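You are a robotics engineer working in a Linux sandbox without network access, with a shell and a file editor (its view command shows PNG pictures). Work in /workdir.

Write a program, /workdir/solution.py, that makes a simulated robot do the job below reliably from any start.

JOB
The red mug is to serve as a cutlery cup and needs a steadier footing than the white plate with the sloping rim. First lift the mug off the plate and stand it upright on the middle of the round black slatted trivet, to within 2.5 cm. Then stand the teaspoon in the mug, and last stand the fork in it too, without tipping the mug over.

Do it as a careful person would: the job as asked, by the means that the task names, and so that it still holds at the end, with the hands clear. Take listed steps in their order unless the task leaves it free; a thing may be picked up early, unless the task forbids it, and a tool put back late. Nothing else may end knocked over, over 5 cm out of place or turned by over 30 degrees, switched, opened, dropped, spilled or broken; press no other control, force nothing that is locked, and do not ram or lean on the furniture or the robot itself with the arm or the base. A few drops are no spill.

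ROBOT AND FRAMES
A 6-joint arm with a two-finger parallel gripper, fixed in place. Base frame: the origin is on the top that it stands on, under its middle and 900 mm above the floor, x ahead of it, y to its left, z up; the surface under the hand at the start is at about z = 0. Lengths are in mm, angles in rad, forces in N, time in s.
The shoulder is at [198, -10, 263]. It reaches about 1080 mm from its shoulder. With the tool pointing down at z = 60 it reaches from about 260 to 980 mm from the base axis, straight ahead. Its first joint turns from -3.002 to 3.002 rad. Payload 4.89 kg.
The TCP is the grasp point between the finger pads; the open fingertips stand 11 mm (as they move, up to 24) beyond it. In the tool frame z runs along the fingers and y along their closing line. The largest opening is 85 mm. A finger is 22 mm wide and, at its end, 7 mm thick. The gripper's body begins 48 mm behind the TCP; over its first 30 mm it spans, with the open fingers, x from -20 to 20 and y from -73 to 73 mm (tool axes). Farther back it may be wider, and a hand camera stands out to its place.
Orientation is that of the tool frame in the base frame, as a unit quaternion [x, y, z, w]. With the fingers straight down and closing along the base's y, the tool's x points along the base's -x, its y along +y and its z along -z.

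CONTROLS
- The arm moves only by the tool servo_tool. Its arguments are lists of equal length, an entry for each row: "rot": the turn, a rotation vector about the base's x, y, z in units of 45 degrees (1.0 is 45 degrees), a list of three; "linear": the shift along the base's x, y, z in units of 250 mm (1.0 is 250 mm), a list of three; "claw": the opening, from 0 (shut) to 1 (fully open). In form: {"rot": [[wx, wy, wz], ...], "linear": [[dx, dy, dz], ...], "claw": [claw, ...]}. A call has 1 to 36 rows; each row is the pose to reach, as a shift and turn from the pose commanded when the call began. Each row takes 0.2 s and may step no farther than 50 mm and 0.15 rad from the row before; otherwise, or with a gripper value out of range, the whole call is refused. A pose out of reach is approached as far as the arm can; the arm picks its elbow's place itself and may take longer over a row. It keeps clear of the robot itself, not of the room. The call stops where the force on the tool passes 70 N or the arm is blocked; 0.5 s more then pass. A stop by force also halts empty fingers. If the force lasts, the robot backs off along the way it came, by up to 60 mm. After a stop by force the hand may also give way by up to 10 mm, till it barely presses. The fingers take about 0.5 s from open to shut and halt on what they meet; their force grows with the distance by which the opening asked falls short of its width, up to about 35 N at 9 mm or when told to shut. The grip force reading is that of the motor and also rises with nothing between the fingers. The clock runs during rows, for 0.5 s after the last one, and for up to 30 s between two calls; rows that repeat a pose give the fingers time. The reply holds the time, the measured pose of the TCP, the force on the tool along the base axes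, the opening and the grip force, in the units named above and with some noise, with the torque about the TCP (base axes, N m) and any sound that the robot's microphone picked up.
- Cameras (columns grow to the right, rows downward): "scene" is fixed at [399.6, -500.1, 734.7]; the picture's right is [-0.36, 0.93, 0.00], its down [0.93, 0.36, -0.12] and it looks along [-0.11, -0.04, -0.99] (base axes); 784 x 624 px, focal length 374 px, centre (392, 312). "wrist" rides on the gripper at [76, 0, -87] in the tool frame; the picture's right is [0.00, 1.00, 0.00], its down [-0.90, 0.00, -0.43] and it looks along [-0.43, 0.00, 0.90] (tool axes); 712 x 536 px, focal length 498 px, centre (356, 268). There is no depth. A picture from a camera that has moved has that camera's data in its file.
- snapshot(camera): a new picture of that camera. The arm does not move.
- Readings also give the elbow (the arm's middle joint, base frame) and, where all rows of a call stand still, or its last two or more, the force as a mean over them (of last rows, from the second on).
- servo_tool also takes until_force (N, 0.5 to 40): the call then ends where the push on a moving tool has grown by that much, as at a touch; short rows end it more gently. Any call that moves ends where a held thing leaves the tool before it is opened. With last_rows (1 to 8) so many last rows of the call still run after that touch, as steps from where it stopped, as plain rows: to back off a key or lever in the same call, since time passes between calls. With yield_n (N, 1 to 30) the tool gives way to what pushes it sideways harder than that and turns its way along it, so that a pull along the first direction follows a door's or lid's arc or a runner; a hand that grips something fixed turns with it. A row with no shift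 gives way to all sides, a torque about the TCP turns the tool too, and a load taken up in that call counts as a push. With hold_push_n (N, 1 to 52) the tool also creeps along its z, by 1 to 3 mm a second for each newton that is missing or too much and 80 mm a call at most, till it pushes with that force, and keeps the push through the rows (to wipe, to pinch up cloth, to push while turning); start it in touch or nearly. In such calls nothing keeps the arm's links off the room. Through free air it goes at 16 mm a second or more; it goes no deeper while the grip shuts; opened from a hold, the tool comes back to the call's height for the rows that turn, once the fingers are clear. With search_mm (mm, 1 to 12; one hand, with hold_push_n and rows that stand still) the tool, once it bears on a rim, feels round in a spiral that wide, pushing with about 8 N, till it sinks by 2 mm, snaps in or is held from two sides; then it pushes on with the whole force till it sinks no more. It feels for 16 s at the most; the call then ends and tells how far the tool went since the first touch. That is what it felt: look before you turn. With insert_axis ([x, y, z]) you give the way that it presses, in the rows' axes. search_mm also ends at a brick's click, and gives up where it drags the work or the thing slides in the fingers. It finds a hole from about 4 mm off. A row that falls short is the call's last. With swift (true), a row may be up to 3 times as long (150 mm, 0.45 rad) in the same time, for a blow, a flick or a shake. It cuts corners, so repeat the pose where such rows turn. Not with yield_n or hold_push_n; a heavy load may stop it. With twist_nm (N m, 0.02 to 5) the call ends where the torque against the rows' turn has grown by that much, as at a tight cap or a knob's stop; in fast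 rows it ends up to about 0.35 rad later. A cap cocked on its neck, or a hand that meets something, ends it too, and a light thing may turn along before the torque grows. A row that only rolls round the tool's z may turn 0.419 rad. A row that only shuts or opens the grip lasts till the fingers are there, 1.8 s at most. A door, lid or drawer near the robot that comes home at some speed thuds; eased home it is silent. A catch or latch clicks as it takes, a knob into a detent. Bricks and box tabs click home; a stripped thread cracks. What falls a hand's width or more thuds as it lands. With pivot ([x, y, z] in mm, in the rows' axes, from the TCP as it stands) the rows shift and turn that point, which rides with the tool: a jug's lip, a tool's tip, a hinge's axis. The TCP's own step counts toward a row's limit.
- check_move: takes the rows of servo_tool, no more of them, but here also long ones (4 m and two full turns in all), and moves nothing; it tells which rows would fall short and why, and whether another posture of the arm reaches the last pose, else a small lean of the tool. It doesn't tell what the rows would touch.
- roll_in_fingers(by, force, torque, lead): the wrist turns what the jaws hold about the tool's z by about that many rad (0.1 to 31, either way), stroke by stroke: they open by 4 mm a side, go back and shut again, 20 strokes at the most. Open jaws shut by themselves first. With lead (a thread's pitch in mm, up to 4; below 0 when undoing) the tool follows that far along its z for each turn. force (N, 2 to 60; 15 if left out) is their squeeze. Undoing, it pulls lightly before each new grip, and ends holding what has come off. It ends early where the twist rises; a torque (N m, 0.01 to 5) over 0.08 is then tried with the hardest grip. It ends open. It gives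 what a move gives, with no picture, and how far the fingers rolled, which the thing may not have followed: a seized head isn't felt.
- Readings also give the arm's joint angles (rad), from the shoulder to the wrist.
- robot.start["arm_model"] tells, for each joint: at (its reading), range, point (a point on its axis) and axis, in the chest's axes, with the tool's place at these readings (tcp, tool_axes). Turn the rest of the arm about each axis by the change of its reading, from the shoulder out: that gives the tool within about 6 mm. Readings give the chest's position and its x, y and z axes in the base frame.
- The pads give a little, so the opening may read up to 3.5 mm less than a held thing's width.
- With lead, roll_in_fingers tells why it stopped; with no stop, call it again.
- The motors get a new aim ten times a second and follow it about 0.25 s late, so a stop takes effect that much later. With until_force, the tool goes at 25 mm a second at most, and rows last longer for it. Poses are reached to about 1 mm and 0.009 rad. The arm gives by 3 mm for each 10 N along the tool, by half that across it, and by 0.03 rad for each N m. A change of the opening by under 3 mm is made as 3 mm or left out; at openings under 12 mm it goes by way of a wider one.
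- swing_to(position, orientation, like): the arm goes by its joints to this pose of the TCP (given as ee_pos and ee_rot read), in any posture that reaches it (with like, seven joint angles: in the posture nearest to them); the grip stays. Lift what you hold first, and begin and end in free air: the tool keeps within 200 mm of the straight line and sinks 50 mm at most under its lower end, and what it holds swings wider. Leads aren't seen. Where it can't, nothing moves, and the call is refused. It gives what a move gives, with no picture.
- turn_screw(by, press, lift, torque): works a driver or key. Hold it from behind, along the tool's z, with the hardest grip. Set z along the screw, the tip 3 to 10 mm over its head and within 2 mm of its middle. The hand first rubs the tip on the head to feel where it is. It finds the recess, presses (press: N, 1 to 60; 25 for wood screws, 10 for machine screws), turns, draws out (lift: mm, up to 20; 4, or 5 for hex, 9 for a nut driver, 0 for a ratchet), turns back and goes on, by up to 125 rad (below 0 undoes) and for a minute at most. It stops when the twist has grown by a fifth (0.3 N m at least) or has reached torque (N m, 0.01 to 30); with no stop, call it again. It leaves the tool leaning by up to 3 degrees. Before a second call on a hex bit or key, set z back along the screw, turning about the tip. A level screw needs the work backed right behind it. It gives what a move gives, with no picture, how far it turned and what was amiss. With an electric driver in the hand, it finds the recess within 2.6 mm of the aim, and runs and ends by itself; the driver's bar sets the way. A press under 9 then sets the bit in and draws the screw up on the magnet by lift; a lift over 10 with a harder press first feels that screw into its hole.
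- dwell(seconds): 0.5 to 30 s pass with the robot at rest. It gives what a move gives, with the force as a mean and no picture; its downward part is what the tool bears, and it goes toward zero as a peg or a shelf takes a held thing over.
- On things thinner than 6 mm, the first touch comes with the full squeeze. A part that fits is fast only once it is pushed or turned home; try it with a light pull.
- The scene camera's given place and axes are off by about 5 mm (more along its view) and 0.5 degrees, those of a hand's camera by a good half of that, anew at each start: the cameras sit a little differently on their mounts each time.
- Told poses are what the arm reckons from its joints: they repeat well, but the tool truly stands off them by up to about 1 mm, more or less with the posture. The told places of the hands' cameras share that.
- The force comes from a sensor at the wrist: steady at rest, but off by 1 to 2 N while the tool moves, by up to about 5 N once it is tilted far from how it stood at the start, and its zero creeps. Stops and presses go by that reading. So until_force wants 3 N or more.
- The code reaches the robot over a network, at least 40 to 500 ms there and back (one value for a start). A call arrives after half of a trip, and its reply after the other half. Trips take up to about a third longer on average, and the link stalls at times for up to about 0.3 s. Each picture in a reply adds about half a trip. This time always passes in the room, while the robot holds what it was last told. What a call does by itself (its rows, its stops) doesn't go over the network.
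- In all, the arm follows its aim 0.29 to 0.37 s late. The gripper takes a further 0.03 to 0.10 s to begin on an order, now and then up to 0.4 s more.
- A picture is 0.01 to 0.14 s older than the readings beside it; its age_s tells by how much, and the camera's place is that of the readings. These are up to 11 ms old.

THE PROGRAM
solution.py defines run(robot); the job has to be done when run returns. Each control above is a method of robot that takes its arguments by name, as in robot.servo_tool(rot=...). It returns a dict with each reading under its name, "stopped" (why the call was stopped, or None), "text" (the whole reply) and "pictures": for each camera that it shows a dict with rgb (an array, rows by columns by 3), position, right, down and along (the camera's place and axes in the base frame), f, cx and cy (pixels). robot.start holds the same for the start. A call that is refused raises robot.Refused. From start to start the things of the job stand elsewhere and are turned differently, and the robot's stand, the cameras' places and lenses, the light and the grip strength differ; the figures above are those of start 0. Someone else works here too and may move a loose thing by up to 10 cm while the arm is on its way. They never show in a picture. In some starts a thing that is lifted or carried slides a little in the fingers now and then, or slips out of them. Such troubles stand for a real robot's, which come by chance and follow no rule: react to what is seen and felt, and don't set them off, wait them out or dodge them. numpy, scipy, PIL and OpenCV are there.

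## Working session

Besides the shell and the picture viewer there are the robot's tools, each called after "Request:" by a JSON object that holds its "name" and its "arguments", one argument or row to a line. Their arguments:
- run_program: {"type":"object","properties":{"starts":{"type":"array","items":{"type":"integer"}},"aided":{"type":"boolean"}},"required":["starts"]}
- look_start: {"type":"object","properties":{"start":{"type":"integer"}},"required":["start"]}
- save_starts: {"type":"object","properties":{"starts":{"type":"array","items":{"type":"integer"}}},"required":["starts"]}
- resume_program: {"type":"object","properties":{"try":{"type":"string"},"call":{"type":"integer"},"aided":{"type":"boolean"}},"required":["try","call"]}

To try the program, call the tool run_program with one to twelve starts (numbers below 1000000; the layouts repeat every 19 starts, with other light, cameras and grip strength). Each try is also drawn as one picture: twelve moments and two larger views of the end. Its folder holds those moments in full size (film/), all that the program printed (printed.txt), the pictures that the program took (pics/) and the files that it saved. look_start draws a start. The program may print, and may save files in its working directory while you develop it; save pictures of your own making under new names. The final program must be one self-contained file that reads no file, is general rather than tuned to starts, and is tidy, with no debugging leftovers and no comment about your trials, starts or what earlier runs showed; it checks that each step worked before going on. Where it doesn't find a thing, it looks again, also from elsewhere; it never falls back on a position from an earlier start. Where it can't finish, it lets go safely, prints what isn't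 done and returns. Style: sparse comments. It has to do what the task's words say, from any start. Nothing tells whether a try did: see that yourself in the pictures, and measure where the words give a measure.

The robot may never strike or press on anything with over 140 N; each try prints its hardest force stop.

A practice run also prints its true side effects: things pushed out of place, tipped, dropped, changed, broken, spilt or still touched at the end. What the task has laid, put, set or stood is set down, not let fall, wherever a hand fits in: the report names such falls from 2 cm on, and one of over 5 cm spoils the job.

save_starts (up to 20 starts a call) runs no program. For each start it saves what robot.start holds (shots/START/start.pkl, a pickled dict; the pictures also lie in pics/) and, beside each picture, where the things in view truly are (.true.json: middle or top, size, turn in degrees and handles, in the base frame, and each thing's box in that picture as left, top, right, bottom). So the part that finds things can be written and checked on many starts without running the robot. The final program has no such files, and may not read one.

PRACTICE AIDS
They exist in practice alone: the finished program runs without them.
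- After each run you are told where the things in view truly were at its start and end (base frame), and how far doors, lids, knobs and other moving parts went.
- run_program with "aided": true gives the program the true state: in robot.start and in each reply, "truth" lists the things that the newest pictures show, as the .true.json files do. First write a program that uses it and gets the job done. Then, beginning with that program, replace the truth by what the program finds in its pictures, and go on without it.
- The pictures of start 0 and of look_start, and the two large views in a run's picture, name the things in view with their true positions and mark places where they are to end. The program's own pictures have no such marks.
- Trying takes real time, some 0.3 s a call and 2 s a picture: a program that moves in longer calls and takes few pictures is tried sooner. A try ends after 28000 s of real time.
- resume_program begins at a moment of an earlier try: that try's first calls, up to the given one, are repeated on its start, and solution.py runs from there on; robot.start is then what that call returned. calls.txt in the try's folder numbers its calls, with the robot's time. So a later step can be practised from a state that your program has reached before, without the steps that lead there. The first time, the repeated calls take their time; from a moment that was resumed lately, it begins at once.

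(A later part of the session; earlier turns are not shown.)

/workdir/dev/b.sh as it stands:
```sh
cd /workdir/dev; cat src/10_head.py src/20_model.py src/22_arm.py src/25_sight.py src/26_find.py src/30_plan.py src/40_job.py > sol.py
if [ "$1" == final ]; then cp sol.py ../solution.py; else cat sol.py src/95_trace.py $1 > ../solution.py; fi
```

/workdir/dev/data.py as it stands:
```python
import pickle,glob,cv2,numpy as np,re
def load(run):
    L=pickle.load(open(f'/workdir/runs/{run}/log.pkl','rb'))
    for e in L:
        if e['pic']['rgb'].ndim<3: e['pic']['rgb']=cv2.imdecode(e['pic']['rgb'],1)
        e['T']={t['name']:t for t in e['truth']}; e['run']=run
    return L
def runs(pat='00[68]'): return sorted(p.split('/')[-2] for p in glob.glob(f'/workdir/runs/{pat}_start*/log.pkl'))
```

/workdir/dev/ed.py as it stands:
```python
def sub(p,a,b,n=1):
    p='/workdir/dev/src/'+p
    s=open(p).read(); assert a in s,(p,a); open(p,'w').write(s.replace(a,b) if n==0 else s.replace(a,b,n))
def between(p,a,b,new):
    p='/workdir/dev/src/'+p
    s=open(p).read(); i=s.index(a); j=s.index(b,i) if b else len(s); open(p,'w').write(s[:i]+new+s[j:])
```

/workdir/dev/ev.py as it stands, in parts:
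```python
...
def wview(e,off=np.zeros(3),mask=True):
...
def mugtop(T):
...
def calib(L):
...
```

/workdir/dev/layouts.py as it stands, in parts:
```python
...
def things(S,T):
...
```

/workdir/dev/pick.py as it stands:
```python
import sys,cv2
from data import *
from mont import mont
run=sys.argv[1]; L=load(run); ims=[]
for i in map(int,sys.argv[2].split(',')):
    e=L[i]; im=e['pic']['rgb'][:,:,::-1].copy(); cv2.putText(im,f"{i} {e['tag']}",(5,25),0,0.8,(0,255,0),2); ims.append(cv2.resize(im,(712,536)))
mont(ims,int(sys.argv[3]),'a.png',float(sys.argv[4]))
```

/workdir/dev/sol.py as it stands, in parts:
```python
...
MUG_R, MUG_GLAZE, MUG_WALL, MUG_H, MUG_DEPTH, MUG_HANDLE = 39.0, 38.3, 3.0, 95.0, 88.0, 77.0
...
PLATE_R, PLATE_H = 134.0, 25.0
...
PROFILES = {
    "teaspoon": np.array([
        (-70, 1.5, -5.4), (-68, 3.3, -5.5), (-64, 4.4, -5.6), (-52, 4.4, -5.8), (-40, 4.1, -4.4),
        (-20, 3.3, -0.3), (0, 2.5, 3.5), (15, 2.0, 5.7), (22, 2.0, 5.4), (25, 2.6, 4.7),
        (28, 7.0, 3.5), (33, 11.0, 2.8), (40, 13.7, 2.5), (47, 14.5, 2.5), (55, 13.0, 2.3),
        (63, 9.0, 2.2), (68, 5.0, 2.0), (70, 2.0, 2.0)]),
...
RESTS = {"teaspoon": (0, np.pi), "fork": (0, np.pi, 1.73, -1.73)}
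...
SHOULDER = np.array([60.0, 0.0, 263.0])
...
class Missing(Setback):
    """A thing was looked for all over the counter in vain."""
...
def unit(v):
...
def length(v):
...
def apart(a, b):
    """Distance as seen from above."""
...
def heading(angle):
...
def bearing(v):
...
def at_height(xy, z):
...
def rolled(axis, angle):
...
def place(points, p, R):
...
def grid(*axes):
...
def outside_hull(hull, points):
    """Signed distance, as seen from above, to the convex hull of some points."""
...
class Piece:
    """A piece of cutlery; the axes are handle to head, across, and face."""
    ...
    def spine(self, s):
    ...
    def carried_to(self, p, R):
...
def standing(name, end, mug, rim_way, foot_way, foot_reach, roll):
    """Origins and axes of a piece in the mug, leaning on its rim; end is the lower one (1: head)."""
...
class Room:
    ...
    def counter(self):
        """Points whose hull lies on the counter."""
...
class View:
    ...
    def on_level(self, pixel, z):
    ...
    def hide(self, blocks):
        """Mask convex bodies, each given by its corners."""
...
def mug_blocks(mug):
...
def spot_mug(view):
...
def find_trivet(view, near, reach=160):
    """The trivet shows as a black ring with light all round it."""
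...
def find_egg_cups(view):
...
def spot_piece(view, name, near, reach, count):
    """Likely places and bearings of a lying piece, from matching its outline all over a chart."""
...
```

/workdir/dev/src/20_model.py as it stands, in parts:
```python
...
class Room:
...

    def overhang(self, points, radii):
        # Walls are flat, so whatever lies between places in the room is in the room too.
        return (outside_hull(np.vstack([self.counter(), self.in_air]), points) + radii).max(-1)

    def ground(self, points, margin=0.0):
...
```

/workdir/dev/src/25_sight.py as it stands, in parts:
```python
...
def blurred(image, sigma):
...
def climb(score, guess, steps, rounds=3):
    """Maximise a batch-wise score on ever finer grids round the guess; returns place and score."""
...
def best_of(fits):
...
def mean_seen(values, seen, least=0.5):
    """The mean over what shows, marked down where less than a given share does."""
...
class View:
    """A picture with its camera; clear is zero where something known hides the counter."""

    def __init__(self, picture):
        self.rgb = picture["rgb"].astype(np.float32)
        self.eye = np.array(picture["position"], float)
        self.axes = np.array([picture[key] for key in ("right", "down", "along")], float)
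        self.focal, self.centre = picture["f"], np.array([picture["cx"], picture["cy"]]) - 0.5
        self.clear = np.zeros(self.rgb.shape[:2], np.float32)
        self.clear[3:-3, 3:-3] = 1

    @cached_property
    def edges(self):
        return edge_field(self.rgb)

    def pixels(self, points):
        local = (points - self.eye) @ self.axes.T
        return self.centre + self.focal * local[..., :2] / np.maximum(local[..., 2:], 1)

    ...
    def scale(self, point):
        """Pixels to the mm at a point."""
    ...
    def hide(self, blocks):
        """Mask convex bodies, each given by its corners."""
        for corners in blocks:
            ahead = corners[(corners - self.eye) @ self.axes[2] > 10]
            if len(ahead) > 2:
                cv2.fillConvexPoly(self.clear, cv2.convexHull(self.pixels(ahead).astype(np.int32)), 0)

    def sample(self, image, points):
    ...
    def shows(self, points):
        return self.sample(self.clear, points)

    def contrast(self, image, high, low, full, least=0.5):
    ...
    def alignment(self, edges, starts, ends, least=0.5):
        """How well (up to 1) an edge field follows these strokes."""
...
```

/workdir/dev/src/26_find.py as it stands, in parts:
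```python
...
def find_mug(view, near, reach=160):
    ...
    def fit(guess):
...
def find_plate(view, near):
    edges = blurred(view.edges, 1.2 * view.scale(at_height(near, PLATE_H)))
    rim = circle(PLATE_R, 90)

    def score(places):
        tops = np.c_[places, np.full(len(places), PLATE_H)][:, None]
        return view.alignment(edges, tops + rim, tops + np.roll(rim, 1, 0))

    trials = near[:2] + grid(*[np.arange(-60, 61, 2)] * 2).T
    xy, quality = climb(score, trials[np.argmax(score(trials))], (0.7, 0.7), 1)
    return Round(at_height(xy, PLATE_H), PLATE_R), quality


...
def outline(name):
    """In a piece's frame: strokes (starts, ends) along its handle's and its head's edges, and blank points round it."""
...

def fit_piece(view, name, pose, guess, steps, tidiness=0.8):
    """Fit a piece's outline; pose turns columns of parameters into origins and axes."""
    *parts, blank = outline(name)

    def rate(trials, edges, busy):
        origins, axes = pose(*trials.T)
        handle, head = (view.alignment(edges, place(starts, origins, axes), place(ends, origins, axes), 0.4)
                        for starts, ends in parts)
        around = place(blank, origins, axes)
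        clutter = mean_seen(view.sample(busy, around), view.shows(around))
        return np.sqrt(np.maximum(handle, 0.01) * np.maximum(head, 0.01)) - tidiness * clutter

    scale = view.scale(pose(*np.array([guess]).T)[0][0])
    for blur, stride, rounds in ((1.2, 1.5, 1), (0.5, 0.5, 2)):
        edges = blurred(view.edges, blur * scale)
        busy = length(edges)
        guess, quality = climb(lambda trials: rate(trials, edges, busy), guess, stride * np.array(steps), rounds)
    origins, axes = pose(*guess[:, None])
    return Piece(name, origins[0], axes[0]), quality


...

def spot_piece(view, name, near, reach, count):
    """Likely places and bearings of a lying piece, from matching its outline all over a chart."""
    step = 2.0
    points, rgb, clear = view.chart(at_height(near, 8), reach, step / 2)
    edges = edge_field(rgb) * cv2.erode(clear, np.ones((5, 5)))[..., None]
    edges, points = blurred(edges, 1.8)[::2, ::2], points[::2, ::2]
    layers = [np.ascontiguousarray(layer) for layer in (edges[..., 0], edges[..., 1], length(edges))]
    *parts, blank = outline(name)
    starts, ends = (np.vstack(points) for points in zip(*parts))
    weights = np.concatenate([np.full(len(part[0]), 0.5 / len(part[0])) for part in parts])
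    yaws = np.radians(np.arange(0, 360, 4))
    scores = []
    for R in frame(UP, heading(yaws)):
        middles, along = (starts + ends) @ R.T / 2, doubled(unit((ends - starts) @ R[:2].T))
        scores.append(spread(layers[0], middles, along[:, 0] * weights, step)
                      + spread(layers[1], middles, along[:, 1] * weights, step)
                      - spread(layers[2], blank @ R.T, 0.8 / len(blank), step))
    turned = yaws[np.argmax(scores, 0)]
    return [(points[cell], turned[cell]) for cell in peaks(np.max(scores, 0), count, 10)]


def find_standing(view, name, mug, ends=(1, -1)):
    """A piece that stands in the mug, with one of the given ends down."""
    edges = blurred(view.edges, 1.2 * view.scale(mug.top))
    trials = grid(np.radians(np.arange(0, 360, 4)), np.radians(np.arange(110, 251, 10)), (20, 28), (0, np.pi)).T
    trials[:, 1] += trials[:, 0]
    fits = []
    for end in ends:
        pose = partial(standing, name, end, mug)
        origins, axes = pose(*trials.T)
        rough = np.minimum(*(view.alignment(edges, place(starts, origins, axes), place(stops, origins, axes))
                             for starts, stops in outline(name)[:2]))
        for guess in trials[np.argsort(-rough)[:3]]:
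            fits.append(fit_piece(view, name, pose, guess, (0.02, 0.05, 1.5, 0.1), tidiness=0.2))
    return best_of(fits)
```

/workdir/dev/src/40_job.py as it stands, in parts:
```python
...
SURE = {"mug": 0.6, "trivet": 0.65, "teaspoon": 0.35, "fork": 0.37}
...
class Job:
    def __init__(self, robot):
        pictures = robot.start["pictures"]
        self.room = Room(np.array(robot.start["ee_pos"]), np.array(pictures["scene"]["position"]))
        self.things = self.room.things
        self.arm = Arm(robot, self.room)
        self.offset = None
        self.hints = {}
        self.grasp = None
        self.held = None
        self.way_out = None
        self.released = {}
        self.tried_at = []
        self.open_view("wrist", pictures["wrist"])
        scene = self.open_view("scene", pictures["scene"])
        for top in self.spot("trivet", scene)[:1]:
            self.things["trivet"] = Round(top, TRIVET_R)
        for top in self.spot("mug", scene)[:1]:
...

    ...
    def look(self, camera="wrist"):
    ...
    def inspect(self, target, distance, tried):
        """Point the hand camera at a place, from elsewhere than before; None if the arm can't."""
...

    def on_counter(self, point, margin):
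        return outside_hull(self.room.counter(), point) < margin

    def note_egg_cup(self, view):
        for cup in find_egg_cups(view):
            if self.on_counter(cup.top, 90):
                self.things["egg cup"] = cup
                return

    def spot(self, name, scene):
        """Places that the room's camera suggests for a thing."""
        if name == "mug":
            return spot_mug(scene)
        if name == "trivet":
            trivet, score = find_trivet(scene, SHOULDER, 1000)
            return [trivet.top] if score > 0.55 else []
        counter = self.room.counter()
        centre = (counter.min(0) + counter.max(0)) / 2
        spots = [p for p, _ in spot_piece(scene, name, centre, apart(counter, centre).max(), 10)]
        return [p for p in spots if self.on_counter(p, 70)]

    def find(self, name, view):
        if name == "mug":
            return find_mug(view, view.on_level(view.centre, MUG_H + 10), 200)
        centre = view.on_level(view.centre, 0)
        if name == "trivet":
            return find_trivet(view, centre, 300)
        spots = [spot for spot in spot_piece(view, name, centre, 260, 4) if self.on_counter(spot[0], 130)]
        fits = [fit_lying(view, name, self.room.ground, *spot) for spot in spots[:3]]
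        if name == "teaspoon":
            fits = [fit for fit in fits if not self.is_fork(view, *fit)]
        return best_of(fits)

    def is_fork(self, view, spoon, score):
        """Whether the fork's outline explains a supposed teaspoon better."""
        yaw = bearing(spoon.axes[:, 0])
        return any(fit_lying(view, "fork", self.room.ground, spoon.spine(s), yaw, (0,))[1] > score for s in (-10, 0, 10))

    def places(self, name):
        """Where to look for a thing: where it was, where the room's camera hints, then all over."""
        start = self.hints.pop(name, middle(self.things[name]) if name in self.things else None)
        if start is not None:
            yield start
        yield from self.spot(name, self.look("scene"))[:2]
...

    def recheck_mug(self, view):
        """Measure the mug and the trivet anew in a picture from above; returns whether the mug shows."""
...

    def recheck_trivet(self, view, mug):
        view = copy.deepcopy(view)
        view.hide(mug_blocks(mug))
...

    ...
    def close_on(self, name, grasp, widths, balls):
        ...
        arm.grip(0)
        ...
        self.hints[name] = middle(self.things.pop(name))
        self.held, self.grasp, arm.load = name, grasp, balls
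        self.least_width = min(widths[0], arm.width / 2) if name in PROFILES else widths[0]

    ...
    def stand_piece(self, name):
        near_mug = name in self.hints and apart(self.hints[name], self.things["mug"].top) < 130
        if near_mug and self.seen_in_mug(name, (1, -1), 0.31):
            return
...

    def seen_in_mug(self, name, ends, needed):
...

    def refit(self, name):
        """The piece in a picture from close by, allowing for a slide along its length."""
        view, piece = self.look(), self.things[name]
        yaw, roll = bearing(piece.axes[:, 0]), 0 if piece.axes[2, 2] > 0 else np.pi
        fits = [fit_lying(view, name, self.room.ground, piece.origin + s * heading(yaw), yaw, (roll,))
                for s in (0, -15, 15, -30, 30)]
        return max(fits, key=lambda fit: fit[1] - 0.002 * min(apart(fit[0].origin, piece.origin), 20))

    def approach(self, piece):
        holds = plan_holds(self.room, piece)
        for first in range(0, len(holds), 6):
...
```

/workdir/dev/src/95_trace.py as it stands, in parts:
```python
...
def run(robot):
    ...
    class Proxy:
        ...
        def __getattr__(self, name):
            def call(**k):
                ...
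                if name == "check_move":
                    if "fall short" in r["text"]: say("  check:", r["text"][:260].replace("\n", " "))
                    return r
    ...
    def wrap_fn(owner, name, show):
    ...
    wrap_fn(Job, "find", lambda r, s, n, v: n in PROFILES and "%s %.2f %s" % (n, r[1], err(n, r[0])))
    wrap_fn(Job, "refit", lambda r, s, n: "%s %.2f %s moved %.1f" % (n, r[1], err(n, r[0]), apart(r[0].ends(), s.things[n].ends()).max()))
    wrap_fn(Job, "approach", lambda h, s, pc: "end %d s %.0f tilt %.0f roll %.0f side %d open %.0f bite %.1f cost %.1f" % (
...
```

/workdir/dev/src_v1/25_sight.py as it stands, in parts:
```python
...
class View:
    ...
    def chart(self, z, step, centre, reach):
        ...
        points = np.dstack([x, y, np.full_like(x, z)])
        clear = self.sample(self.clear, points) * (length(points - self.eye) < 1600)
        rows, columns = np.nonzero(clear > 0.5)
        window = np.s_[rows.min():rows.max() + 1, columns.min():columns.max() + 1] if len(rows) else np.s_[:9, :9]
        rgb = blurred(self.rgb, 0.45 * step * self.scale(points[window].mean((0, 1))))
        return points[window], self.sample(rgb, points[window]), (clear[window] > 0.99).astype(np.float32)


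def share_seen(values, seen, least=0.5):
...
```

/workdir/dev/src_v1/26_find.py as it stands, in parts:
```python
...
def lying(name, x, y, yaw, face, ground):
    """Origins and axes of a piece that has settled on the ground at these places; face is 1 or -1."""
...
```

```bash
cd /workdir/dev; cat > e1.py <<'E'
from ed import *
between('26_find.py','def fit_piece','def spot_piece','''def fit_piece(views, name, pose, guess, steps, tidiness=0.8):
    """Fit a piece's outline in some views at once; pose turns columns of parameters into origins and axes."""
    *parts, blank = outline(name)

    def rate(trials, blur):
        origins, axes = pose(*trials.T)
        strokes, around = [[place(ends, origins, axes) for ends in part] for part in parts], place(blank, origins, axes)
        total = 0
        for view in views:
            edges, busy = view.soft_edges(round(blur * view.scale(middle), 1))
            handle, head = (np.maximum(view.alignment(edges, *part, 0.4), 0.01) for part in strokes)
            total += np.sqrt(handle * head) - tidiness * mean_seen(view.sample(busy, around), view.shows(around))
        return total / len(views)

    middle = pose(*np.array([guess]).T)[0][0]
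    for blur, stride, rounds in ((1.2, 1.5, 1), (0.5, 0.5, 2)):
        guess, quality = climb(partial(rate, blur=blur), guess, stride * np.array(steps), rounds)
    origins, axes = pose(*guess[:, None])
    return Piece(name, origins[0], axes[0]), quality


def fit_lying(views, name, ground, middle, yaw, rests):
    def pose(rest, x, y, yaw, lean):
        return lying(name, ground, x, y, yaw, rest + 0.4 * np.tanh(lean))

    fits = [fit_piece(views, name, partial(pose, rest), np.r_[middle[:2], yaw, 0], (1, 1, 0.016, 0.18))
            for rest in rests]
    return max(fits, key=lambda fit: fit[1] + 0.02 * fit[0].axes[2, 2])


''')
between('26_find.py','def find_standing',None,'''def find_standing(view, name, mug, ends=(1, -1)):
    """A piece that stands in the mug, with one of the given ends down."""
    def pose(end, rest, rim_way, askew, reach, lean):
        return standing(name, end, mug, rim_way, rim_way + np.pi + askew, reach, rest + 0.8 * np.tanh(lean))

    view = copy.copy(view)
    view.mouth = mug.top
    edges = view.soft_edges(round(1.2 * view.scale(mug.top), 1))[0]
    trials = grid(np.radians(np.arange(0, 360, 3)), np.radians(np.arange(-60, 61, 10)), (18, 24, 30), [0]).T
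    seeds = []
    for way in itertools.product(ends, (0, np.pi)):
        origins, axes = pose(*way, *trials.T)
        rough = np.minimum(*(view.alignment(edges, place(starts, origins, axes), place(stops, origins, axes), 0.4)
                             for starts, stops in outline(name)[:2]))
        for sector in np.array_split(np.arange(len(trials)), 20):
            best = sector[np.argmax(rough[sector])]
            seeds.append((rough[best], partial(pose, *way), trials[best]))
    seeds.sort(key=lambda seed: -seed[0])
    return best_of(fit_piece([view], name, *seed[1:], (0.02, 0.05, 1.5, 0.12), tidiness=0.2) for seed in seeds[:6])


''')
sub('25_sight.py','''        self.clear[3:-3, 3:-3] = 1
''','''        self.clear[3:-3, 3:-3] = 1
        self.mouth = None
        self.soft_edges = cache(self.soft_edges)
''')
sub('25_sight.py','''    def pixels(self, points):''','''    def soft_edges(self, sigma):
        """The blurred edge field and its strength."""
        edges = blurred(self.edges, sigma)
        return edges, length(edges)

    def pixels(self, points):''')
sub('25_sight.py','''        return self.sample(self.clear, points)
''','''        clear = self.sample(self.clear, points)
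        if self.mouth is None:
            return clear
        share = (self.eye[2] - self.mouth[2]) / (self.eye[2] - points[..., 2])
        crossing = self.eye + share[..., None] * (points - self.eye)
        return clear * ((share > 1) | (apart(crossing, self.mouth) < MUG_R - MUG_WALL))
''')
sub('25_sight.py','A picture with its camera; clear is zero where something known hides the counter.','''A picture with its camera.

    Clear is zero where something known is in the way. With a mouth (the mug's top), what lies deeper shows only
    through that.
    ''')
sub('26_find.py','edges = blurred(view.edges, 1.2 * view.scale(at_height(near, PLATE_H)))','edges, _ = view.soft_edges(1.2 * view.scale(at_height(near, PLATE_H)))')
sub('40_job.py','copy.deepcopy(view)','copy.copy(view)')
sub('25_sight.py','''        for corners in blocks:
''','''        self.clear = self.clear.copy()
        for corners in blocks:
''')
E
python e1.py; ./b.sh; cat > t24.py <<'E'
from ev import *
from multiprocessing import Pool
cv2.setNumThreads(1)
def inmug(T,n):
    return n in T and T[n]['centre'][2]>60 and S.apart(np.array(T[n]['centre']),mugtop(T))<40
def work(r):
    L=load(r); off=calib(L); out=[]
    for i,e in enumerate(L):
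        if e['cam']!='wrist' or 'mug' not in e['T'] or not re.search('check|seen_in|move_mug$',e['tag']): continue
        v=wview(e,off); mug,q=S.find_mug(v,mugtop(e['T']))
        for n in ('teaspoon','fork'):
            for end in (1,-1):
                t0=time.time(); pc,q=S.find_standing(v,n,mug,(end,))
                t=e['T'].get(n); true=inmug(e['T'],n)
                err=S.length(pc.origin-t['centre']) if true else 999
                out.append((r,i,n,end,q,true,err,time.time()-t0))
    return out
if __name__=='__main__':
    with Pool(2) as P: X=sum(P.map(work,runs(sys.argv[1])),[])
    for n in ('teaspoon','fork'):
        G={}
        for x in X:
            if x[2]==n and x[5]: G.setdefault(x[:2],[]).append(x)
        G=[max(g,key=lambda x:x[4]) for g in G.values()]
        print(n,'true',len(G),[f"{x[0][2:]}:{x[1]} e{x[3]} {x[4]:.2f} {x[6]:.0f}" for x in sorted(G,key=lambda x:x[4])[:7]],'maxerr',sorted(round(x[6]) for x in G)[-5:])
        for end in (1,-1):
            B=[x for x in X if x[2]==n and not x[5] and x[3]==end]; print(n,end,'false',len(B),[f"{x[0][2:]}:{x[1]} {x[4]:.2f}" for x in sorted(B,key=lambda x:-x[4])[:6]])
    print(np.mean([x[7] for x in X]))
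E
time python t24.py '0[01][268]'
```

```text
teaspoon true 39 ['2_start5:20 e1 0.23 6', '8_start6:30 e1 0.30 4', '2_start18:22 e-1 0.30 3', '6_start15:22 e1 0.34 3', '6_start4:22 e1 0.34 1', '8_start8:25 e1 0.35 3', '8_start5:30 e1 0.35 2'] maxerr [4, 4, 4, 5, 6]
teaspoon 1 false 23 ['8_start10:9 0.31', '8_start9:17 0.30', '8_start14:9 0.28', '6_start15:8 0.27', '8_start11:10 0.26', '6_start0:9 0.25']
teaspoon -1 false 23 ['6_start15:8 0.24', '6_start6:22 0.22', '8_start10:9 0.22', '8_start12:9 0.21', '8_start16:9 0.19', '8_start9:17 0.19']
fork true 17 ['6_start4:22 e-1 0.31 4', '2_start5:20 e-1 0.32 8', '8_start5:30 e-1 0.34 3', '8_start6:30 e-1 0.34 4', '6_start0:23 e-1 0.35 4', '8_start2:26 e-1 0.36 11', '8_start8:25 e-1 0.37 4'] maxerr [12, 12, 12, 12, 13]
fork 1 false 45 ['6_start2:22 0.22', '8_start9:30 0.22', '6_start15:15 0.21', '2_start18:24 0.21', '8_start8:17 0.21', '2_start18:23 0.20']
fork -1 false 45 ['2_start18:24 0.27', '2_start18:23 0.22', '8_start9:30 0.22', '6_start15:8 0.21', '6_start0:9 0.20', '8_start6:9 0.20']
1.5621286351834573
real	3m24.651s
user	6m32.420s
sys	0m4.874s
```

```bash
cd /workdir/dev; cat > e1.py <<'E'
from ed import *
sub('20_model.py','''    def overhang(self, points, radii):''','''    def ahead(self, points):
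        """How far points lie from the arm's base towards the stretch of counter where the work is."""
        tops = [thing.top for thing in self.things.values() if isinstance(thing, Round)]
        return (points - SHOULDER) @ unit((np.mean(tops + [self.on_counter[-1]], 0) - SHOULDER) * [1, 1, 0])

    def includes(self, points, margin):
        return (outside_hull(self.counter(), points) < margin) & (self.ahead(points) > 60)

    def overhang(self, points, radii):''')
between('40_job.py','    def on_counter(self','    def recheck_mug','''    def note_egg_cup(self, view):
        for cup in find_egg_cups(view):
            if self.room.includes(cup.top, 90):
                self.things["egg cup"] = cup
                return

    def without_mug(self, view):
        view = copy.copy(view)
        view.hide(mug_blocks(self.things["mug"]))
        return view

    def spot(self, name, scene):
        """Places that the room's camera suggests for a thing."""
        if name == "mug":
            return spot_mug(scene)
        if name == "trivet":
            trivet, score = find_trivet(scene, SHOULDER, 1000)
            return [trivet.top] if score > 0.55 else []
        counter = self.room.counter()
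        centre = (counter.min(0) + counter.max(0)) / 2
        spots = spot_piece(self.without_mug(scene), name, centre, apart(counter, centre).max(), 10)
        return [p for p, _ in spots if self.room.includes(p, 60) and not self.room.ground(p, 30)]

    def find(self, name, view):
        if name == "mug":
            return find_mug(view, view.on_level(view.centre, MUG_H + 10), 200)
        centre = view.on_level(view.centre, 0)
        if name == "trivet":
            return find_trivet(view, centre, 300)
        view = self.without_mug(view)
        spots = [spot for spot in spot_piece(view, name, centre, 260, 5) if self.room.includes(spot[0], 120)]
        fits = [fit_lying([view], name, self.room.ground, *spot, self.rests(name)) for spot in spots[:3]]
        if name == "teaspoon":
            fits = [fit for fit in fits if not self.is_fork(view, *fit)]
        return best_of(fits)

    def rests(self, name):
        return RESTS[name] if name in self.handled else RESTS[name][:2]

    def is_fork(self, view, spoon, score):
        """Whether the fork's outline explains a supposed teaspoon better."""
        yaw = bearing(spoon.axes[:, 0])
        return score > 0.2 and any(fit_lying([view], "fork", self.room.ground, spoon.spine(s), yaw, (0,))[1] > score
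                                   for s in (-10, 0, 10))

    def places(self, name):
        """Where to look for a thing: where it was, where the room's camera hints, then all over."""
        start = self.hints.pop(name, middle(self.things[name]) if name in self.things else None)
        if start is not None:
            yield start
        yield from self.spot(name, self.look("scene"))[:2]
        spots = grid(*[np.arange(-900, 901, 170)] * 2, [MUG_H if name == "mug" else 0]).T
        spots = spots[self.room.includes(spots, 70) & (self.room.ahead(spots) > 170)]
        order = apart(spots, spots.mean(0) if start is None else start) + 10 * self.room.ground(spots)
        for count, i in enumerate(np.argsort(order), 1):
            yield spots[i]
            if count % 4 == 0:
                yield from self.spot(name, self.look("scene"))[:1]

    def examine(self, name, target, tried):
        """Look at a place until what shows there is clear; returns the fit and the last view."""
        views, thing, score = [], None, 0.0
        for _ in range(4):
            view = self.inspect(target, 240 if name == "mug" else 300, tried)
            thing, score = self.find(name, view) if view else (None, 0.0)
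            if score < 0.55 * SURE[name]:
                break
            aimed, target = apart(middle(thing), target), middle(thing)
            if aimed > 80:
                views, score = [], 0.0
                continue
            if name in PROFILES:
                # Several views together tell more, and tell how a piece is rolled.
                views = views * int(aimed < 25) + [self.without_mug(view)]
                if len(views) > 1:
                    thing, score = fit_lying(views, name, self.room.ground, thing.origin, bearing(thing.axes[:, 0]),
                                             self.rests(name))
                    score += 0.04 * len(views)
                elif thing.axes[2, 2] < 0.95 or name in self.handled:
                    continue
            if score > SURE[name]:
                break
        return thing, score, view

    def locate(self, name, guess=True):
        """Find a thing in close, well-aimed pictures; with guess, the likeliest fit does at a pinch."""
        tried, fits = [], []
        for target in self.places(name):
            thing, score, view = self.examine(name, target, tried)
            if score > SURE[name]:
                self.things[name] = thing
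                return view
            fits.append((thing, score))
        thing, score = best_of(fits)
        if guess and score > 0.7 * SURE[name]:
            self.things[name] = thing
            return None
        self.things.pop(name, None)
        raise Missing(f"the {name} is nowhere to be seen")

''')
sub('40_job.py','''        self.tried_at = []
''','''        self.tried_at = []
        self.handled = set()
        self.least_width = 0.0
''')
sub('40_job.py','''        self.held, self.grasp, arm.load''','''        self.handled.add(name)
        self.held, self.grasp, arm.load''')
between('40_job.py','    def refit(self','    def approach','''    def refit(self, name):
        """The piece in a picture from close by, allowing for a slide along its length."""
        view, piece = self.look(), self.things[name]
        yaw = bearing(piece.axes[:, 0])
        rest = max(RESTS[name], key=lambda roll: piece.axes[2, 1:] @ [np.sin(roll), np.cos(roll)])
        fits = [fit_lying([view], name, self.room.ground, piece.origin + s * heading(yaw), yaw, (rest,))
                for s in (0, -15, 15, -30, 30)]
        return max(fits, key=lambda fit: fit[1] - 0.002 * min(apart(fit[0].origin, piece.origin), 20))

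''')
sub('40_job.py','self.seen_in_mug(name, (1, -1), 0.31)','self.seen_in_mug(name, (1, -1), 0.34)')
sub('95_trace.py','''    wrap_fn(Job, "refit"''','''    wrap_fn(Job, "examine", lambda r, s, n, *a: n in PROFILES and "%s %.2f %s" % (n, r[1], err(n, r[0])))
    wrap_fn(Job, "look", lambda r, s, *a: s.held in PROFILES and "IN HAND " + err(s.held, s.grasp.piece.carried_to(s.arm.p, s.arm.R)) + " tiltpred %.0f" % np.degrees(np.arccos((s.arm.R @ s.grasp.piece.axes)[2, 2])))
    wrap_fn(Job, "refit"''')
sub('95_trace.py','r["text"][:260]','r["text"][r["text"].find("("):][:110]')
E
python e1.py; ./b.sh; cat > lg.sh <<'E'
#!/bin/bash
# compact log view: lg.sh RUN [regex]
for d in /workdir/runs/$1*; do echo "== $(basename $d)"; grep -E "${2:-.}" $d/log.txt | cut -c1-${3:-170} | sed 's/stand_piece\///; s/move_mug\///; s/  */ /g'; done
E
chmod +x lg.sh
```

```text
(no output)
```

Request:
{"name": "run_program", "arguments": {
  "starts": [18,0,1,2,3,4],
  "aided": true
}}

```text
start 18: the program ran to its end; ended at 1147 s after 474 calls; force stops 0; side effects: none; picture: runs/013_start18/film.png
truly, at the start (base frame, mm): mug middle [42.0, -484.0, 54.0], turned 90.0 degrees; trivet middle [298.0, -616.0, 9.0], turned 89.0 degrees; teaspoon middle [265.0, -291.0, 7.0], turned -125.0 degrees; fork middle [50.0, -269.0, 11.0], turned -15.0 degrees; dinner plate middle [20.0, -482.0, 13.0], turned 90.0 degrees; egg cup middle [-100.0, -262.0, 31.0], turned 90.0 degrees
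truly, at the end (base frame, mm): mug middle [296.0, -600.0, 66.0], turned 90.0 degrees; trivet middle [298.0, -616.0, 9.0], turned 89.0 degrees; teaspoon middle [300.0, -621.0, 84.0], turned -47.0 degrees; clean mug top [296.0, -618.0, 25.0], turned 90.0 degrees; fork middle [17.0, -339.0, 2.0], turned -34.0 degrees; egg cup middle [-100.0, -262.0, 31.0], turned 90.0 degrees; dinner plate middle [19.0, -484.0, 13.0], turned 90.0 degrees
Setback: stopped in row 6: the held thing left the tool; the commanded pose is now the measured one.
Setback: the fork has been moved.
Setback: the fingers missed the fork.
Setback: the fork has been moved.
Setback: the fingers missed the fork.
Setback: the fingers missed the fork.
Setback: the fingers missed the fork.
Not done: stand the fork in the mug.

start 0: the program ran to its end; ended at 146 s after 82 calls; force stops 0; side effects: none; picture: runs/013_start0/film.png
truly, at the start (base frame, mm): mug middle [318.0, -557.0, 54.0], turned 135.0 degrees; trivet middle [484.0, -392.0, 9.0], turned 135.0 degrees; teaspoon middle [158.0, -284.0, 7.0], turned -157.0 degrees; clean mug top [330.0, -569.0, 13.0], turned 135.0 degrees; fork middle [248.0, -317.0, 11.0], turned 52.0 degrees; egg cup middle [60.0, -506.0, 31.0], turned 135.0 degrees; dinner plate middle [301.0, -576.0, 13.0], turned 135.0 degrees
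truly, at the end (base frame, mm): mug middle [466.0, -382.0, 66.0], turned 135.0 degrees; trivet middle [484.0, -392.0, 9.0], turned 135.0 degrees; teaspoon middle [490.0, -402.0, 85.0], turned 151.0 degrees; clean mug top [478.0, -394.0, 25.0], turned 135.0 degrees; fork middle [493.0, -402.0, 110.0], turned -32.0 degrees; dinner plate middle [301.0, -576.0, 13.0], turned 135.0 degrees
Done. The mug stands 5 mm from the trivet's middle, with the teaspoon and the fork in it.

start 1: the program ran to its end; ended at 148 s after 79 calls; force stops 0; side effects: none; picture: runs/013_start1/film.png
truly, at the start (base frame, mm): mug middle [564.0, -187.0, 54.0], turned -180.0 degrees; trivet middle [562.0, 97.0, 9.0], turned 31.0 degrees; teaspoon middle [339.0, 128.0, 7.0], turned -151.0 degrees; clean mug top [582.0, -187.0, 13.0], turned -180.0 degrees; fork middle [262.0, -140.0, 11.0], turned -102.0 degrees; egg cup middle [315.0, -300.0, 31.0], turned 180.0 degrees; dinner plate middle [535.0, -180.0, 13.0], turned 180.0 degrees
truly, at the end (base frame, mm): mug middle [543.0, 94.0, 66.0], turned -180.0 degrees; trivet middle [562.0, 97.0, 9.0], turned 31.0 degrees; teaspoon middle [570.0, 85.0, 84.0], turned 118.0 degrees; clean mug top [561.0, 94.0, 25.0], turned -180.0 degrees; fork middle [553.0, 119.0, 104.0], turned 95.0 degrees; dinner plate middle [535.0, -180.0, 13.0], turned 180.0 degrees
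Done. The mug stands 3 mm from the trivet's middle, with the teaspoon and the fork in it.

start 2: the program ran to its end; ended at 146 s after 77 calls; force stops 0; side effects: none; picture: runs/013_start2/film.png
truly, at the start (base frame, mm): mug middle [419.0, -88.0, 54.0], turned -180.0 degrees; trivet middle [575.0, 197.0, 9.0], turned 123.0 degrees; teaspoon middle [286.0, 217.0, 7.0], turned -99.0 degrees; clean mug top [437.0, -88.0, 13.0], turned -180.0 degrees; fork middle [242.0, 28.0, 11.0], turned 91.0 degrees; dinner plate middle [440.0, -80.0, 13.0], turned 180.0 degrees
truly, at the end (base frame, mm): mug middle [556.0, 194.0, 66.0], turned -180.0 degrees; trivet middle [575.0, 197.0, 9.0], turned 123.0 degrees; teaspoon middle [590.0, 193.0, 86.0], turned 144.0 degrees; clean mug top [574.0, 194.0, 25.0], turned -180.0 degrees; fork middle [576.0, 219.0, 104.0], turned 88.0 degrees; dinner plate middle [440.0, -80.0, 13.0], turned 180.0 degrees
Done. The mug stands 4 mm from the trivet's middle, with the teaspoon and the fork in it.

start 3: the program ran to its end; ended at 171 s after 91 calls; force stops 0; side effects: none; picture: runs/013_start3/film.png
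truly, at the start (base frame, mm): mug middle [612.0, -259.0, 54.0], turned -180.0 degrees; trivet middle [759.0, 30.0, 9.0], turned 14.0 degrees; teaspoon middle [458.0, 76.0, 7.0], turned -134.0 degrees; clean mug top [630.0, -259.0, 13.0], turned -180.0 degrees; fork middle [358.0, -162.0, 11.0], turned -146.0 degrees; dinner plate middle [620.0, -281.0, 13.0], turned 180.0 degrees; egg cup middle [400.0, -401.0, 31.0], turned 180.0 degrees
truly, at the end (base frame, mm): mug middle [744.0, 28.0, 66.0], turned 179.0 degrees; trivet middle [759.0, 30.0, 9.0], turned 14.0 degrees; teaspoon middle [780.0, 25.0, 85.0], turned 119.0 degrees; clean mug top [762.0, 28.0, 25.0], turned 179.0 degrees; fork middle [786.0, 38.0, 104.0], turned 14.0 degrees; dinner plate middle [620.0, -281.0, 13.0], turned -180.0 degrees
Setback: the mug is not between the fingers.
Done. The mug stands 2 mm from the trivet's middle, with the teaspoon and the fork in it.

start 4: the program ran to its end; ended at 194 s after 104 calls; force stops 0; side effects: none; picture: runs/013_start4/film.png
truly, at the start (base frame, mm): mug middle [52.0, -475.0, 54.0], turned 90.0 degrees; trivet middle [294.0, -574.0, 9.0], turned 103.0 degrees; teaspoon middle [369.0, -324.0, 7.0], turned -86.0 degrees; clean mug top [52.0, -493.0, 13.0], turned 90.0 degrees; fork middle [208.0, -252.0, 11.0], turned 7.0 degrees; dinner plate middle [20.0, -522.0, 13.0], turned 90.0 degrees; egg cup middle [-100.0, -302.0, 31.0], turned 90.0 degrees
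truly, at the end (base frame, mm): mug middle [290.0, -552.0, 66.0], turned 90.0 degrees; trivet middle [294.0, -574.0, 9.0], turned 103.0 degrees; teaspoon middle [294.0, -573.0, 84.0], turned -48.0 degrees; clean mug top [290.0, -569.0, 25.0], turned 90.0 degrees; fork middle [292.0, -595.0, 104.0], turned -86.0 degrees; dinner plate middle [20.0, -522.0, 13.0], turned 90.0 degrees
Setback: the teaspoon has been moved.
Done. The mug stands 7 mm from the trivet's middle, with the teaspoon and the fork in it.
```

```bash
cd /workdir/dev; ./lg.sh 013_start18 'approach|refit|close_on|##|STOP|examine|IN HAND|standing' | head -70; ./lg.sh '013_start[0-4]/' 'approach|IN HAND|standing|check|NO WAY'
```

```text
== 013_start18
 4 pic 0 wrist locate/examine [ 273. -604. 212.]
 7 pic 1 wrist locate/examine [ 94. -476. 238.]
 19 close_on mug w 77.2 off [-0.2 0.6 -0.3] tau 0
 28 STOP stopped in row 8: the force on the tool changed by as much a [] at [ 295.4 -615.7 96.1] w 77.2 F [0.1, -0.3, -2.5]
 39 pic 9 wrist locate/examine [ 128. -425. 192.]
 44 pic 10 wrist locate/examine [ 78. -304. 200.]
 44 examine fork 0.56 err [-2.1 0.4 -2.3] face 1.0 tilt 0
 53 pic 12 wrist locate/examine [ 225. -306. 199.]
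 53 examine teaspoon 0.46 err [-0.5 -1. 2.1] face 1.0 tilt 0
 64 approach end -1 s 7 tilt 20 roll 0 side 1 open 23 bite 9.3 cost 1.5
 64 pic 13 wrist take_piece/refit [ 257. -301. 102.]
 64 refit teaspoon 0.41 err [-1.5 0.8 1.9] face 1.0 tilt 0 moved 2.3
 72 pic 14 wrist take_piece/refit [ 258. -301. 27.]
 72 refit teaspoon 0.33 err [-1.8 1.1 2.3] face 1.0 tilt 0 moved 0.3
 75 close_on teaspoon w 6.0 off [-0.1 0.2 0.2] tau 20
 98 look IN HAND err [ 1. -0.4 2.5] face 0.5 tilt 53 tiltpred 57
 106 find_standing teaspoon 0.19 err [11.9 7.4 13.3] face -0.4 tilt 54
 110 find_standing teaspoon 0.47 err [-1.3 2.9 4.8] face 0.7 tilt 54
 119 pic 18 wrist locate/examine [ 96. -308. 196.]
 119 examine fork 0.53 err [-1.7 0.6 -2.2] face 1.0 tilt 0
 127 approach end -1 s 3 tilt 20 roll 19 side -1 open 16 bite 2.4 cost 7.2
 127 pic 19 wrist take_piece/refit [ 57. -278. 106.]
 127 refit fork 0.63 err [-0.2 -0.8 -2.3] face 1.0 tilt 0 moved 2.1
 136 STOP stopped in row 6: the force on the tool changed by as much a [] at [ 57.5 -279.8 29.6] w 16.4 F [-0.4, -2.3, 1.7]
 137 pic 20 wrist take_piece/refit [ 58. -280. 30.]
 137 refit fork 0.33 err [-1.9 -0.8 -2.1] face 1.0 tilt 0 moved 1.8
 140 close_on fork w 6.8 off [-0. -0.3 -1. ] tau 28
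 144 STOP stopped in row 6: the held thing left the tool; the commande [] at [ 58.1 -343.7 179.8] w 0.0 F [-0.5, -1.5, 0.1]
 144 ## Setback: stopped in row 6: the held thing left the tool; the commanded pose is now the measured one.
 151 pic 21 wrist locate/examine [ 88. -344. 194.]
 157 pic 22 wrist locate/examine [ 81. -305. 211.]
 164 pic 23 wrist locate/examine [ 18. -296. 206.]
 164 examine fork 0.40 err [ 0.1 0.8 -13.5] face -1.0 tilt 175
 180 approach end -1 s 1 tilt 39 roll -17 side 1 open 16 bite 6.6 cost 6.1
 180 pic 24 wrist take_piece/refit [ 34. -328. 106.]
 180 refit fork 0.29 err [ 12.4 -3. -12.1] face -1.0 tilt 175 moved 13.2
 180 ## Setback: the fork has been moved.
 189 pic 25 wrist locate/examine [ 65. -311. 204.]
 202 pic 26 wrist locate/examine [ 84. -307. 210.]
 202 examine fork 0.38 err [ 2.6 0.2 -13.6] face -1.0 tilt 175
 217 approach end -1 s 1 tilt 46 roll -23 side 1 open 16 bite 5.4 cost 6.9
 217 pic 27 wrist take_piece/refit [ 40. -328. 105.]
 217 refit fork 0.23 err [22.1 -6.4 -9.9] face -1.0 tilt 175 moved 21.0
 227 STOP stopped in row 8: the force on the tool changed by as much a [] at [ 40.4 -327.8 29.2] w 16.1 F [-1.4, -3.3, -1.4]
 228 pic 28 wrist take_piece/refit [ 40. -328. 29.]
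 228 refit fork 0.16 err [ 3.5 -5.2 -3.7] face -1.0 tilt 175 moved 11.7
 232 ## Setback: the fingers missed the fork.
 240 pic 29 wrist locate/examine [ 68. -312. 205.]
 254 pic 30 wrist locate/examine [ 84. -310. 211.]
 261 pic 31 wrist locate/examine [ 48. -351. 220.]
 271 pic 32 wrist locate/examine [ 54. -396. 205.]
 271 examine fork 0.32 err [ 6.6 -3.5 21.4] face 1.0 tilt 175
 285 pic 34 wrist locate/examine [ 140. -405. 195.]
 297 pic 35 wrist locate/examine [ 105. -339. 206.]
 304 pic 36 wrist locate/examine [ 115. -352. 186.]
 313 pic 37 wrist locate/examine [ 92. -392. 184.]
 313 examine fork 0.29 err [1.4 6.1 7.5] face 1.0 tilt 175
 330 pic 38 wrist locate/examine [ 32. -291. 162.]
 338 pic 39 wrist locate/examine [ 37. -377. 217.]
 345 pic 40 wrist locate/examine [ 43. -427. 198.]
 354 pic 41 wrist locate/examine [ 87. -338. 213.]
 354 examine fork 0.29 err [ 4.6 -2. 21.8] face 1.0 tilt 175
 362 pic 42 wrist locate/examine [ 144. -310. 173.]
 372 pic 43 wrist locate/examine [ 171. -148. 179.]
 380 pic 44 wrist locate/examine [ 164. -207. 163.]
 380 examine fork 0.00 none
 384 pic 45 wrist locate/examine [ 250. -402. 192.]
 391 pic 46 wrist locate/examine [ 315. -517. 170.]
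 396 pic 47 wrist locate/examine [ 379. -577. 168.]
== calls.txt
== film
== film.png
== log.pkl
== log.txt
== pics
== printed.txt
== solution.py
== calls.txt
== film
== film.png
== log.pkl
== log.txt
== pics
== printed.txt
== solution.py
== calls.txt
== film
== film.png
== log.pkl
== log.txt
== pics
== printed.txt
== solution.py
== calls.txt
== film
== film.png
== log.pkl
== log.txt
== pics
== printed.txt
== solution.py
== calls.txt
== film
== film.png
== log.pkl
== log.txt
== pics
== printed.txt
== solution.pygrep: /workdir/runs/013_start0/calls.txt/log.txt: Not a directory
grep: /workdir/runs/013_start0/film/log.txt: No such file or directory
grep: /workdir/runs/013_start0/film.png/log.txt: Not a directory
grep: /workdir/runs/013_start0/log.pkl/log.txt: Not a directory
grep: /workdir/runs/013_start0/log.txt/log.txt: Not a directory
grep: /workdir/runs/013_start0/pics/log.txt: No such file or directory
grep: /workdir/runs/013_start0/printed.txt/log.txt: Not a directory
grep: /workdir/runs/013_start0/solution.py/log.txt: Not a directory
grep: /workdir/runs/013_start1/calls.txt/log.txt: Not a directory
grep: /workdir/runs/013_start1/film/log.txt: No such file or directory
grep: /workdir/runs/013_start1/film.png/log.txt: Not a directory
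grep: /workdir/runs/013_start1/log.pkl/log.txt: Not a directory
grep: /workdir/runs/013_start1/log.txt/log.txt: Not a directory
grep: /workdir/runs/013_start1/pics/log.txt: No such file or directory
grep: /workdir/runs/013_start1/printed.txt/log.txt: Not a directory
grep: /workdir/runs/013_start1/solution.py/log.txt: Not a directory
grep: /workdir/runs/013_start2/calls.txt/log.txt: Not a directory
grep: /workdir/runs/013_start2/film/log.txt: No such file or directory
grep: /workdir/runs/013_start2/film.png/log.txt: Not a directory
grep: /workdir/runs/013_start2/log.pkl/log.txt: Not a directory
grep: /workdir/runs/013_start2/log.txt/log.txt: Not a directory
grep: /workdir/runs/013_start2/pics/log.txt: No such file or directory
grep: /workdir/runs/013_start2/printed.txt/log.txt: Not a directory
grep: /workdir/runs/013_start2/solution.py/log.txt: Not a directory
grep: /workdir/runs/013_start3/calls.txt/log.txt: Not a directory
grep: /workdir/runs/013_start3/film/log.txt: No such file or directory
grep: /workdir/runs/013_start3/film.png/log.txt: Not a directory
grep: /workdir/runs/013_start3/log.pkl/log.txt: Not a directory
grep: /workdir/runs/013_start3/log.txt/log.txt: Not a directory
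grep: /workdir/runs/013_start3/pics/log.txt: No such file or directory
grep: /workdir/runs/013_start3/printed.txt/log.txt: Not a directory
grep: /workdir/runs/013_start3/solution.py/log.txt: Not a directory
grep: /workdir/runs/013_start4/calls.txt/log.txt: Not a directory
grep: /workdir/runs/013_start4/film/log.txt: No such file or directory
grep: /workdir/runs/013_start4/film.png/log.txt: Not a directory
grep: /workdir/runs/013_start4/log.pkl/log.txt: Not a directory
grep: /workdir/runs/013_start4/log.txt/log.txt: Not a directory
grep: /workdir/runs/013_start4/pics/log.txt: No such file or directory
grep: /workdir/runs/013_start4/printed.txt/log.txt: Not a directory
grep: /workdir/runs/013_start4/solution.py/log.txt: Not a directory
```

```bash
cd /workdir/dev; cat > lg.sh <<'E'
#!/bin/bash
for d in /workdir/runs/$1; do echo "== $(basename $d)"; grep -E "${2:-.}" $d/log.txt | grep -v "${4:- pic }" | cut -c1-${3:-170} | sed 's/stand_piece\///; s/move_mug\///; s/  */ /g'; done
E
./lg.sh '013_start[0-4]' 'approach|IN HAND|standing|check|NO WAY'; python pick.py 013_start18 15,16,17,21,22,23,24,27,28 3 0.8; python - <<'E'
from data import *
L=load('013_start18'); print(L[22]['T']['fork'])
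E
```

```text
== 013_start0
 67 approach end 1 s -16 tilt 28 roll -0 side 1 open 26 bite 3.3 cost 1.9
 93 look IN HAND err [2.1 0.2 2.7] face 0.4 tilt 65 tiltpred 65
 100 find_standing teaspoon 0.39 err [-0.7 0.5 2.3] face -0.6 tilt 62
 113 approach end -1 s 2 tilt 20 roll 0 side 1 open 24 bite 7.4 cost 0.0
 138 look IN HAND err [ 0.3 0.1 -2.2] face 0.4 tilt 65 tiltpred 65
 146 find_standing fork 0.33 err [1.2 2. 8.2] face -0.5 tilt 55
== 013_start1
 58 approach end 1 s -16 tilt 28 roll -0 side 1 open 26 bite 3.1 cost 1.5
 93 look IN HAND err [-2.3 1.4 2.1] face 0.4 tilt 65 tiltpred 65
 100 find_standing teaspoon 0.42 err [-0.3 1.4 5.5] face -0.6 tilt 60
 112 approach end -1 s 0 tilt 28 roll 0 side 1 open 24 bite 7.5 cost 1.4
 141 look IN HAND err [-0.3 0.5 -1.6] face 0.5 tilt 58 tiltpred 58
 148 find_standing fork 0.48 err [-0.6 -0.4 -2.5] face 0.7 tilt 50
== 013_start2
 56 approach end 1 s -17 tilt 20 roll 0 side 1 open 26 bite 3.7 cost 0.8
 88 look IN HAND err [-1.3 -0.4 2.3] face 0.4 tilt 65 tiltpred 65
 96 find_standing teaspoon 0.35 err [-2.3 -2.3 2.8] face 0.5 tilt 61
 114 approach end -1 s -0 tilt 44 roll 7 side 1 open 24 bite 5.8 cost 2.5
 138 look IN HAND err [ 1.5 -0.4 -2.2] face 0.5 tilt 59 tiltpred 59
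 145 find_standing fork 0.38 err [ 7.6 -0.8 -4.7] face 0.6 tilt 50
== 013_start3
 78 approach end 1 s -15 tilt 44 roll -0 side 1 open 26 bite 3.9 cost 1.4
 112 look IN HAND err [-0.7 -0.6 2.4] face 0.4 tilt 65 tiltpred 65
 120 find_standing teaspoon 0.43 err [-1. -2.3 4.7] face 0.5 tilt 61
 132 approach end -1 s 4 tilt 10 roll 0 side 1 open 24 bite 8.2 cost 0.5
 162 look IN HAND err [ 0.8 0.3 -2.8] face 0.5 tilt 58 tiltpred 58
 170 find_standing fork 0.50 err [ 1.3 1.6 -1.8] face 0.7 tilt 49
== 013_start4
 74 approach end -1 s 7 tilt 28 roll 9 side -1 open 23 bite 6.1 cost 5.9
 90 approach end -1 s 7 tilt 28 roll 9 side -1 open 23 bite 5.7 cost 6.6
 114 look IN HAND err [ 1.3 -0.7 2.4] face 0.5 tilt 57 tiltpred 57
 122 find_standing teaspoon 0.54 err [-2.5 -0.4 3.9] face 0.7 tilt 53
 135 approach end -1 s 6 tilt -0 roll 10 side -1 open 24 bite 6.6 cost 2.9
 162 look IN HAND err [-1.7 -0.6 -2.1] face 0.3 tilt 73 tiltpred 74
 170 look IN HAND err [-2. -0.5 -1.9] face 0.9 tilt 19 tiltpred 21
 170 look IN HAND err [-2. -0.5 -1.9] face 0.9 tilt 19 tiltpred 21
 173 look IN HAND err [-2.5 -0. -2.1] face 1.0 tilt 9 tiltpred 10
 184 look IN HAND err [-1.6 -0.3 -1.4] face 0.3 tilt 73 tiltpred 74
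 194 find_standing fork 0.60 err [-1.7 -0.7 -2.6] face 0.7 tilt 49
{'name': 'fork', 'centre': [25.0, -327.0, 2.0], 'size': [195.0, 25.0, 22.0], 'yaw': -38.0, 'tilt': 175, 'foot_top_z': [-18.0, 22.0], 'handles': [[3.0, -310.0, 3.0]]}
```

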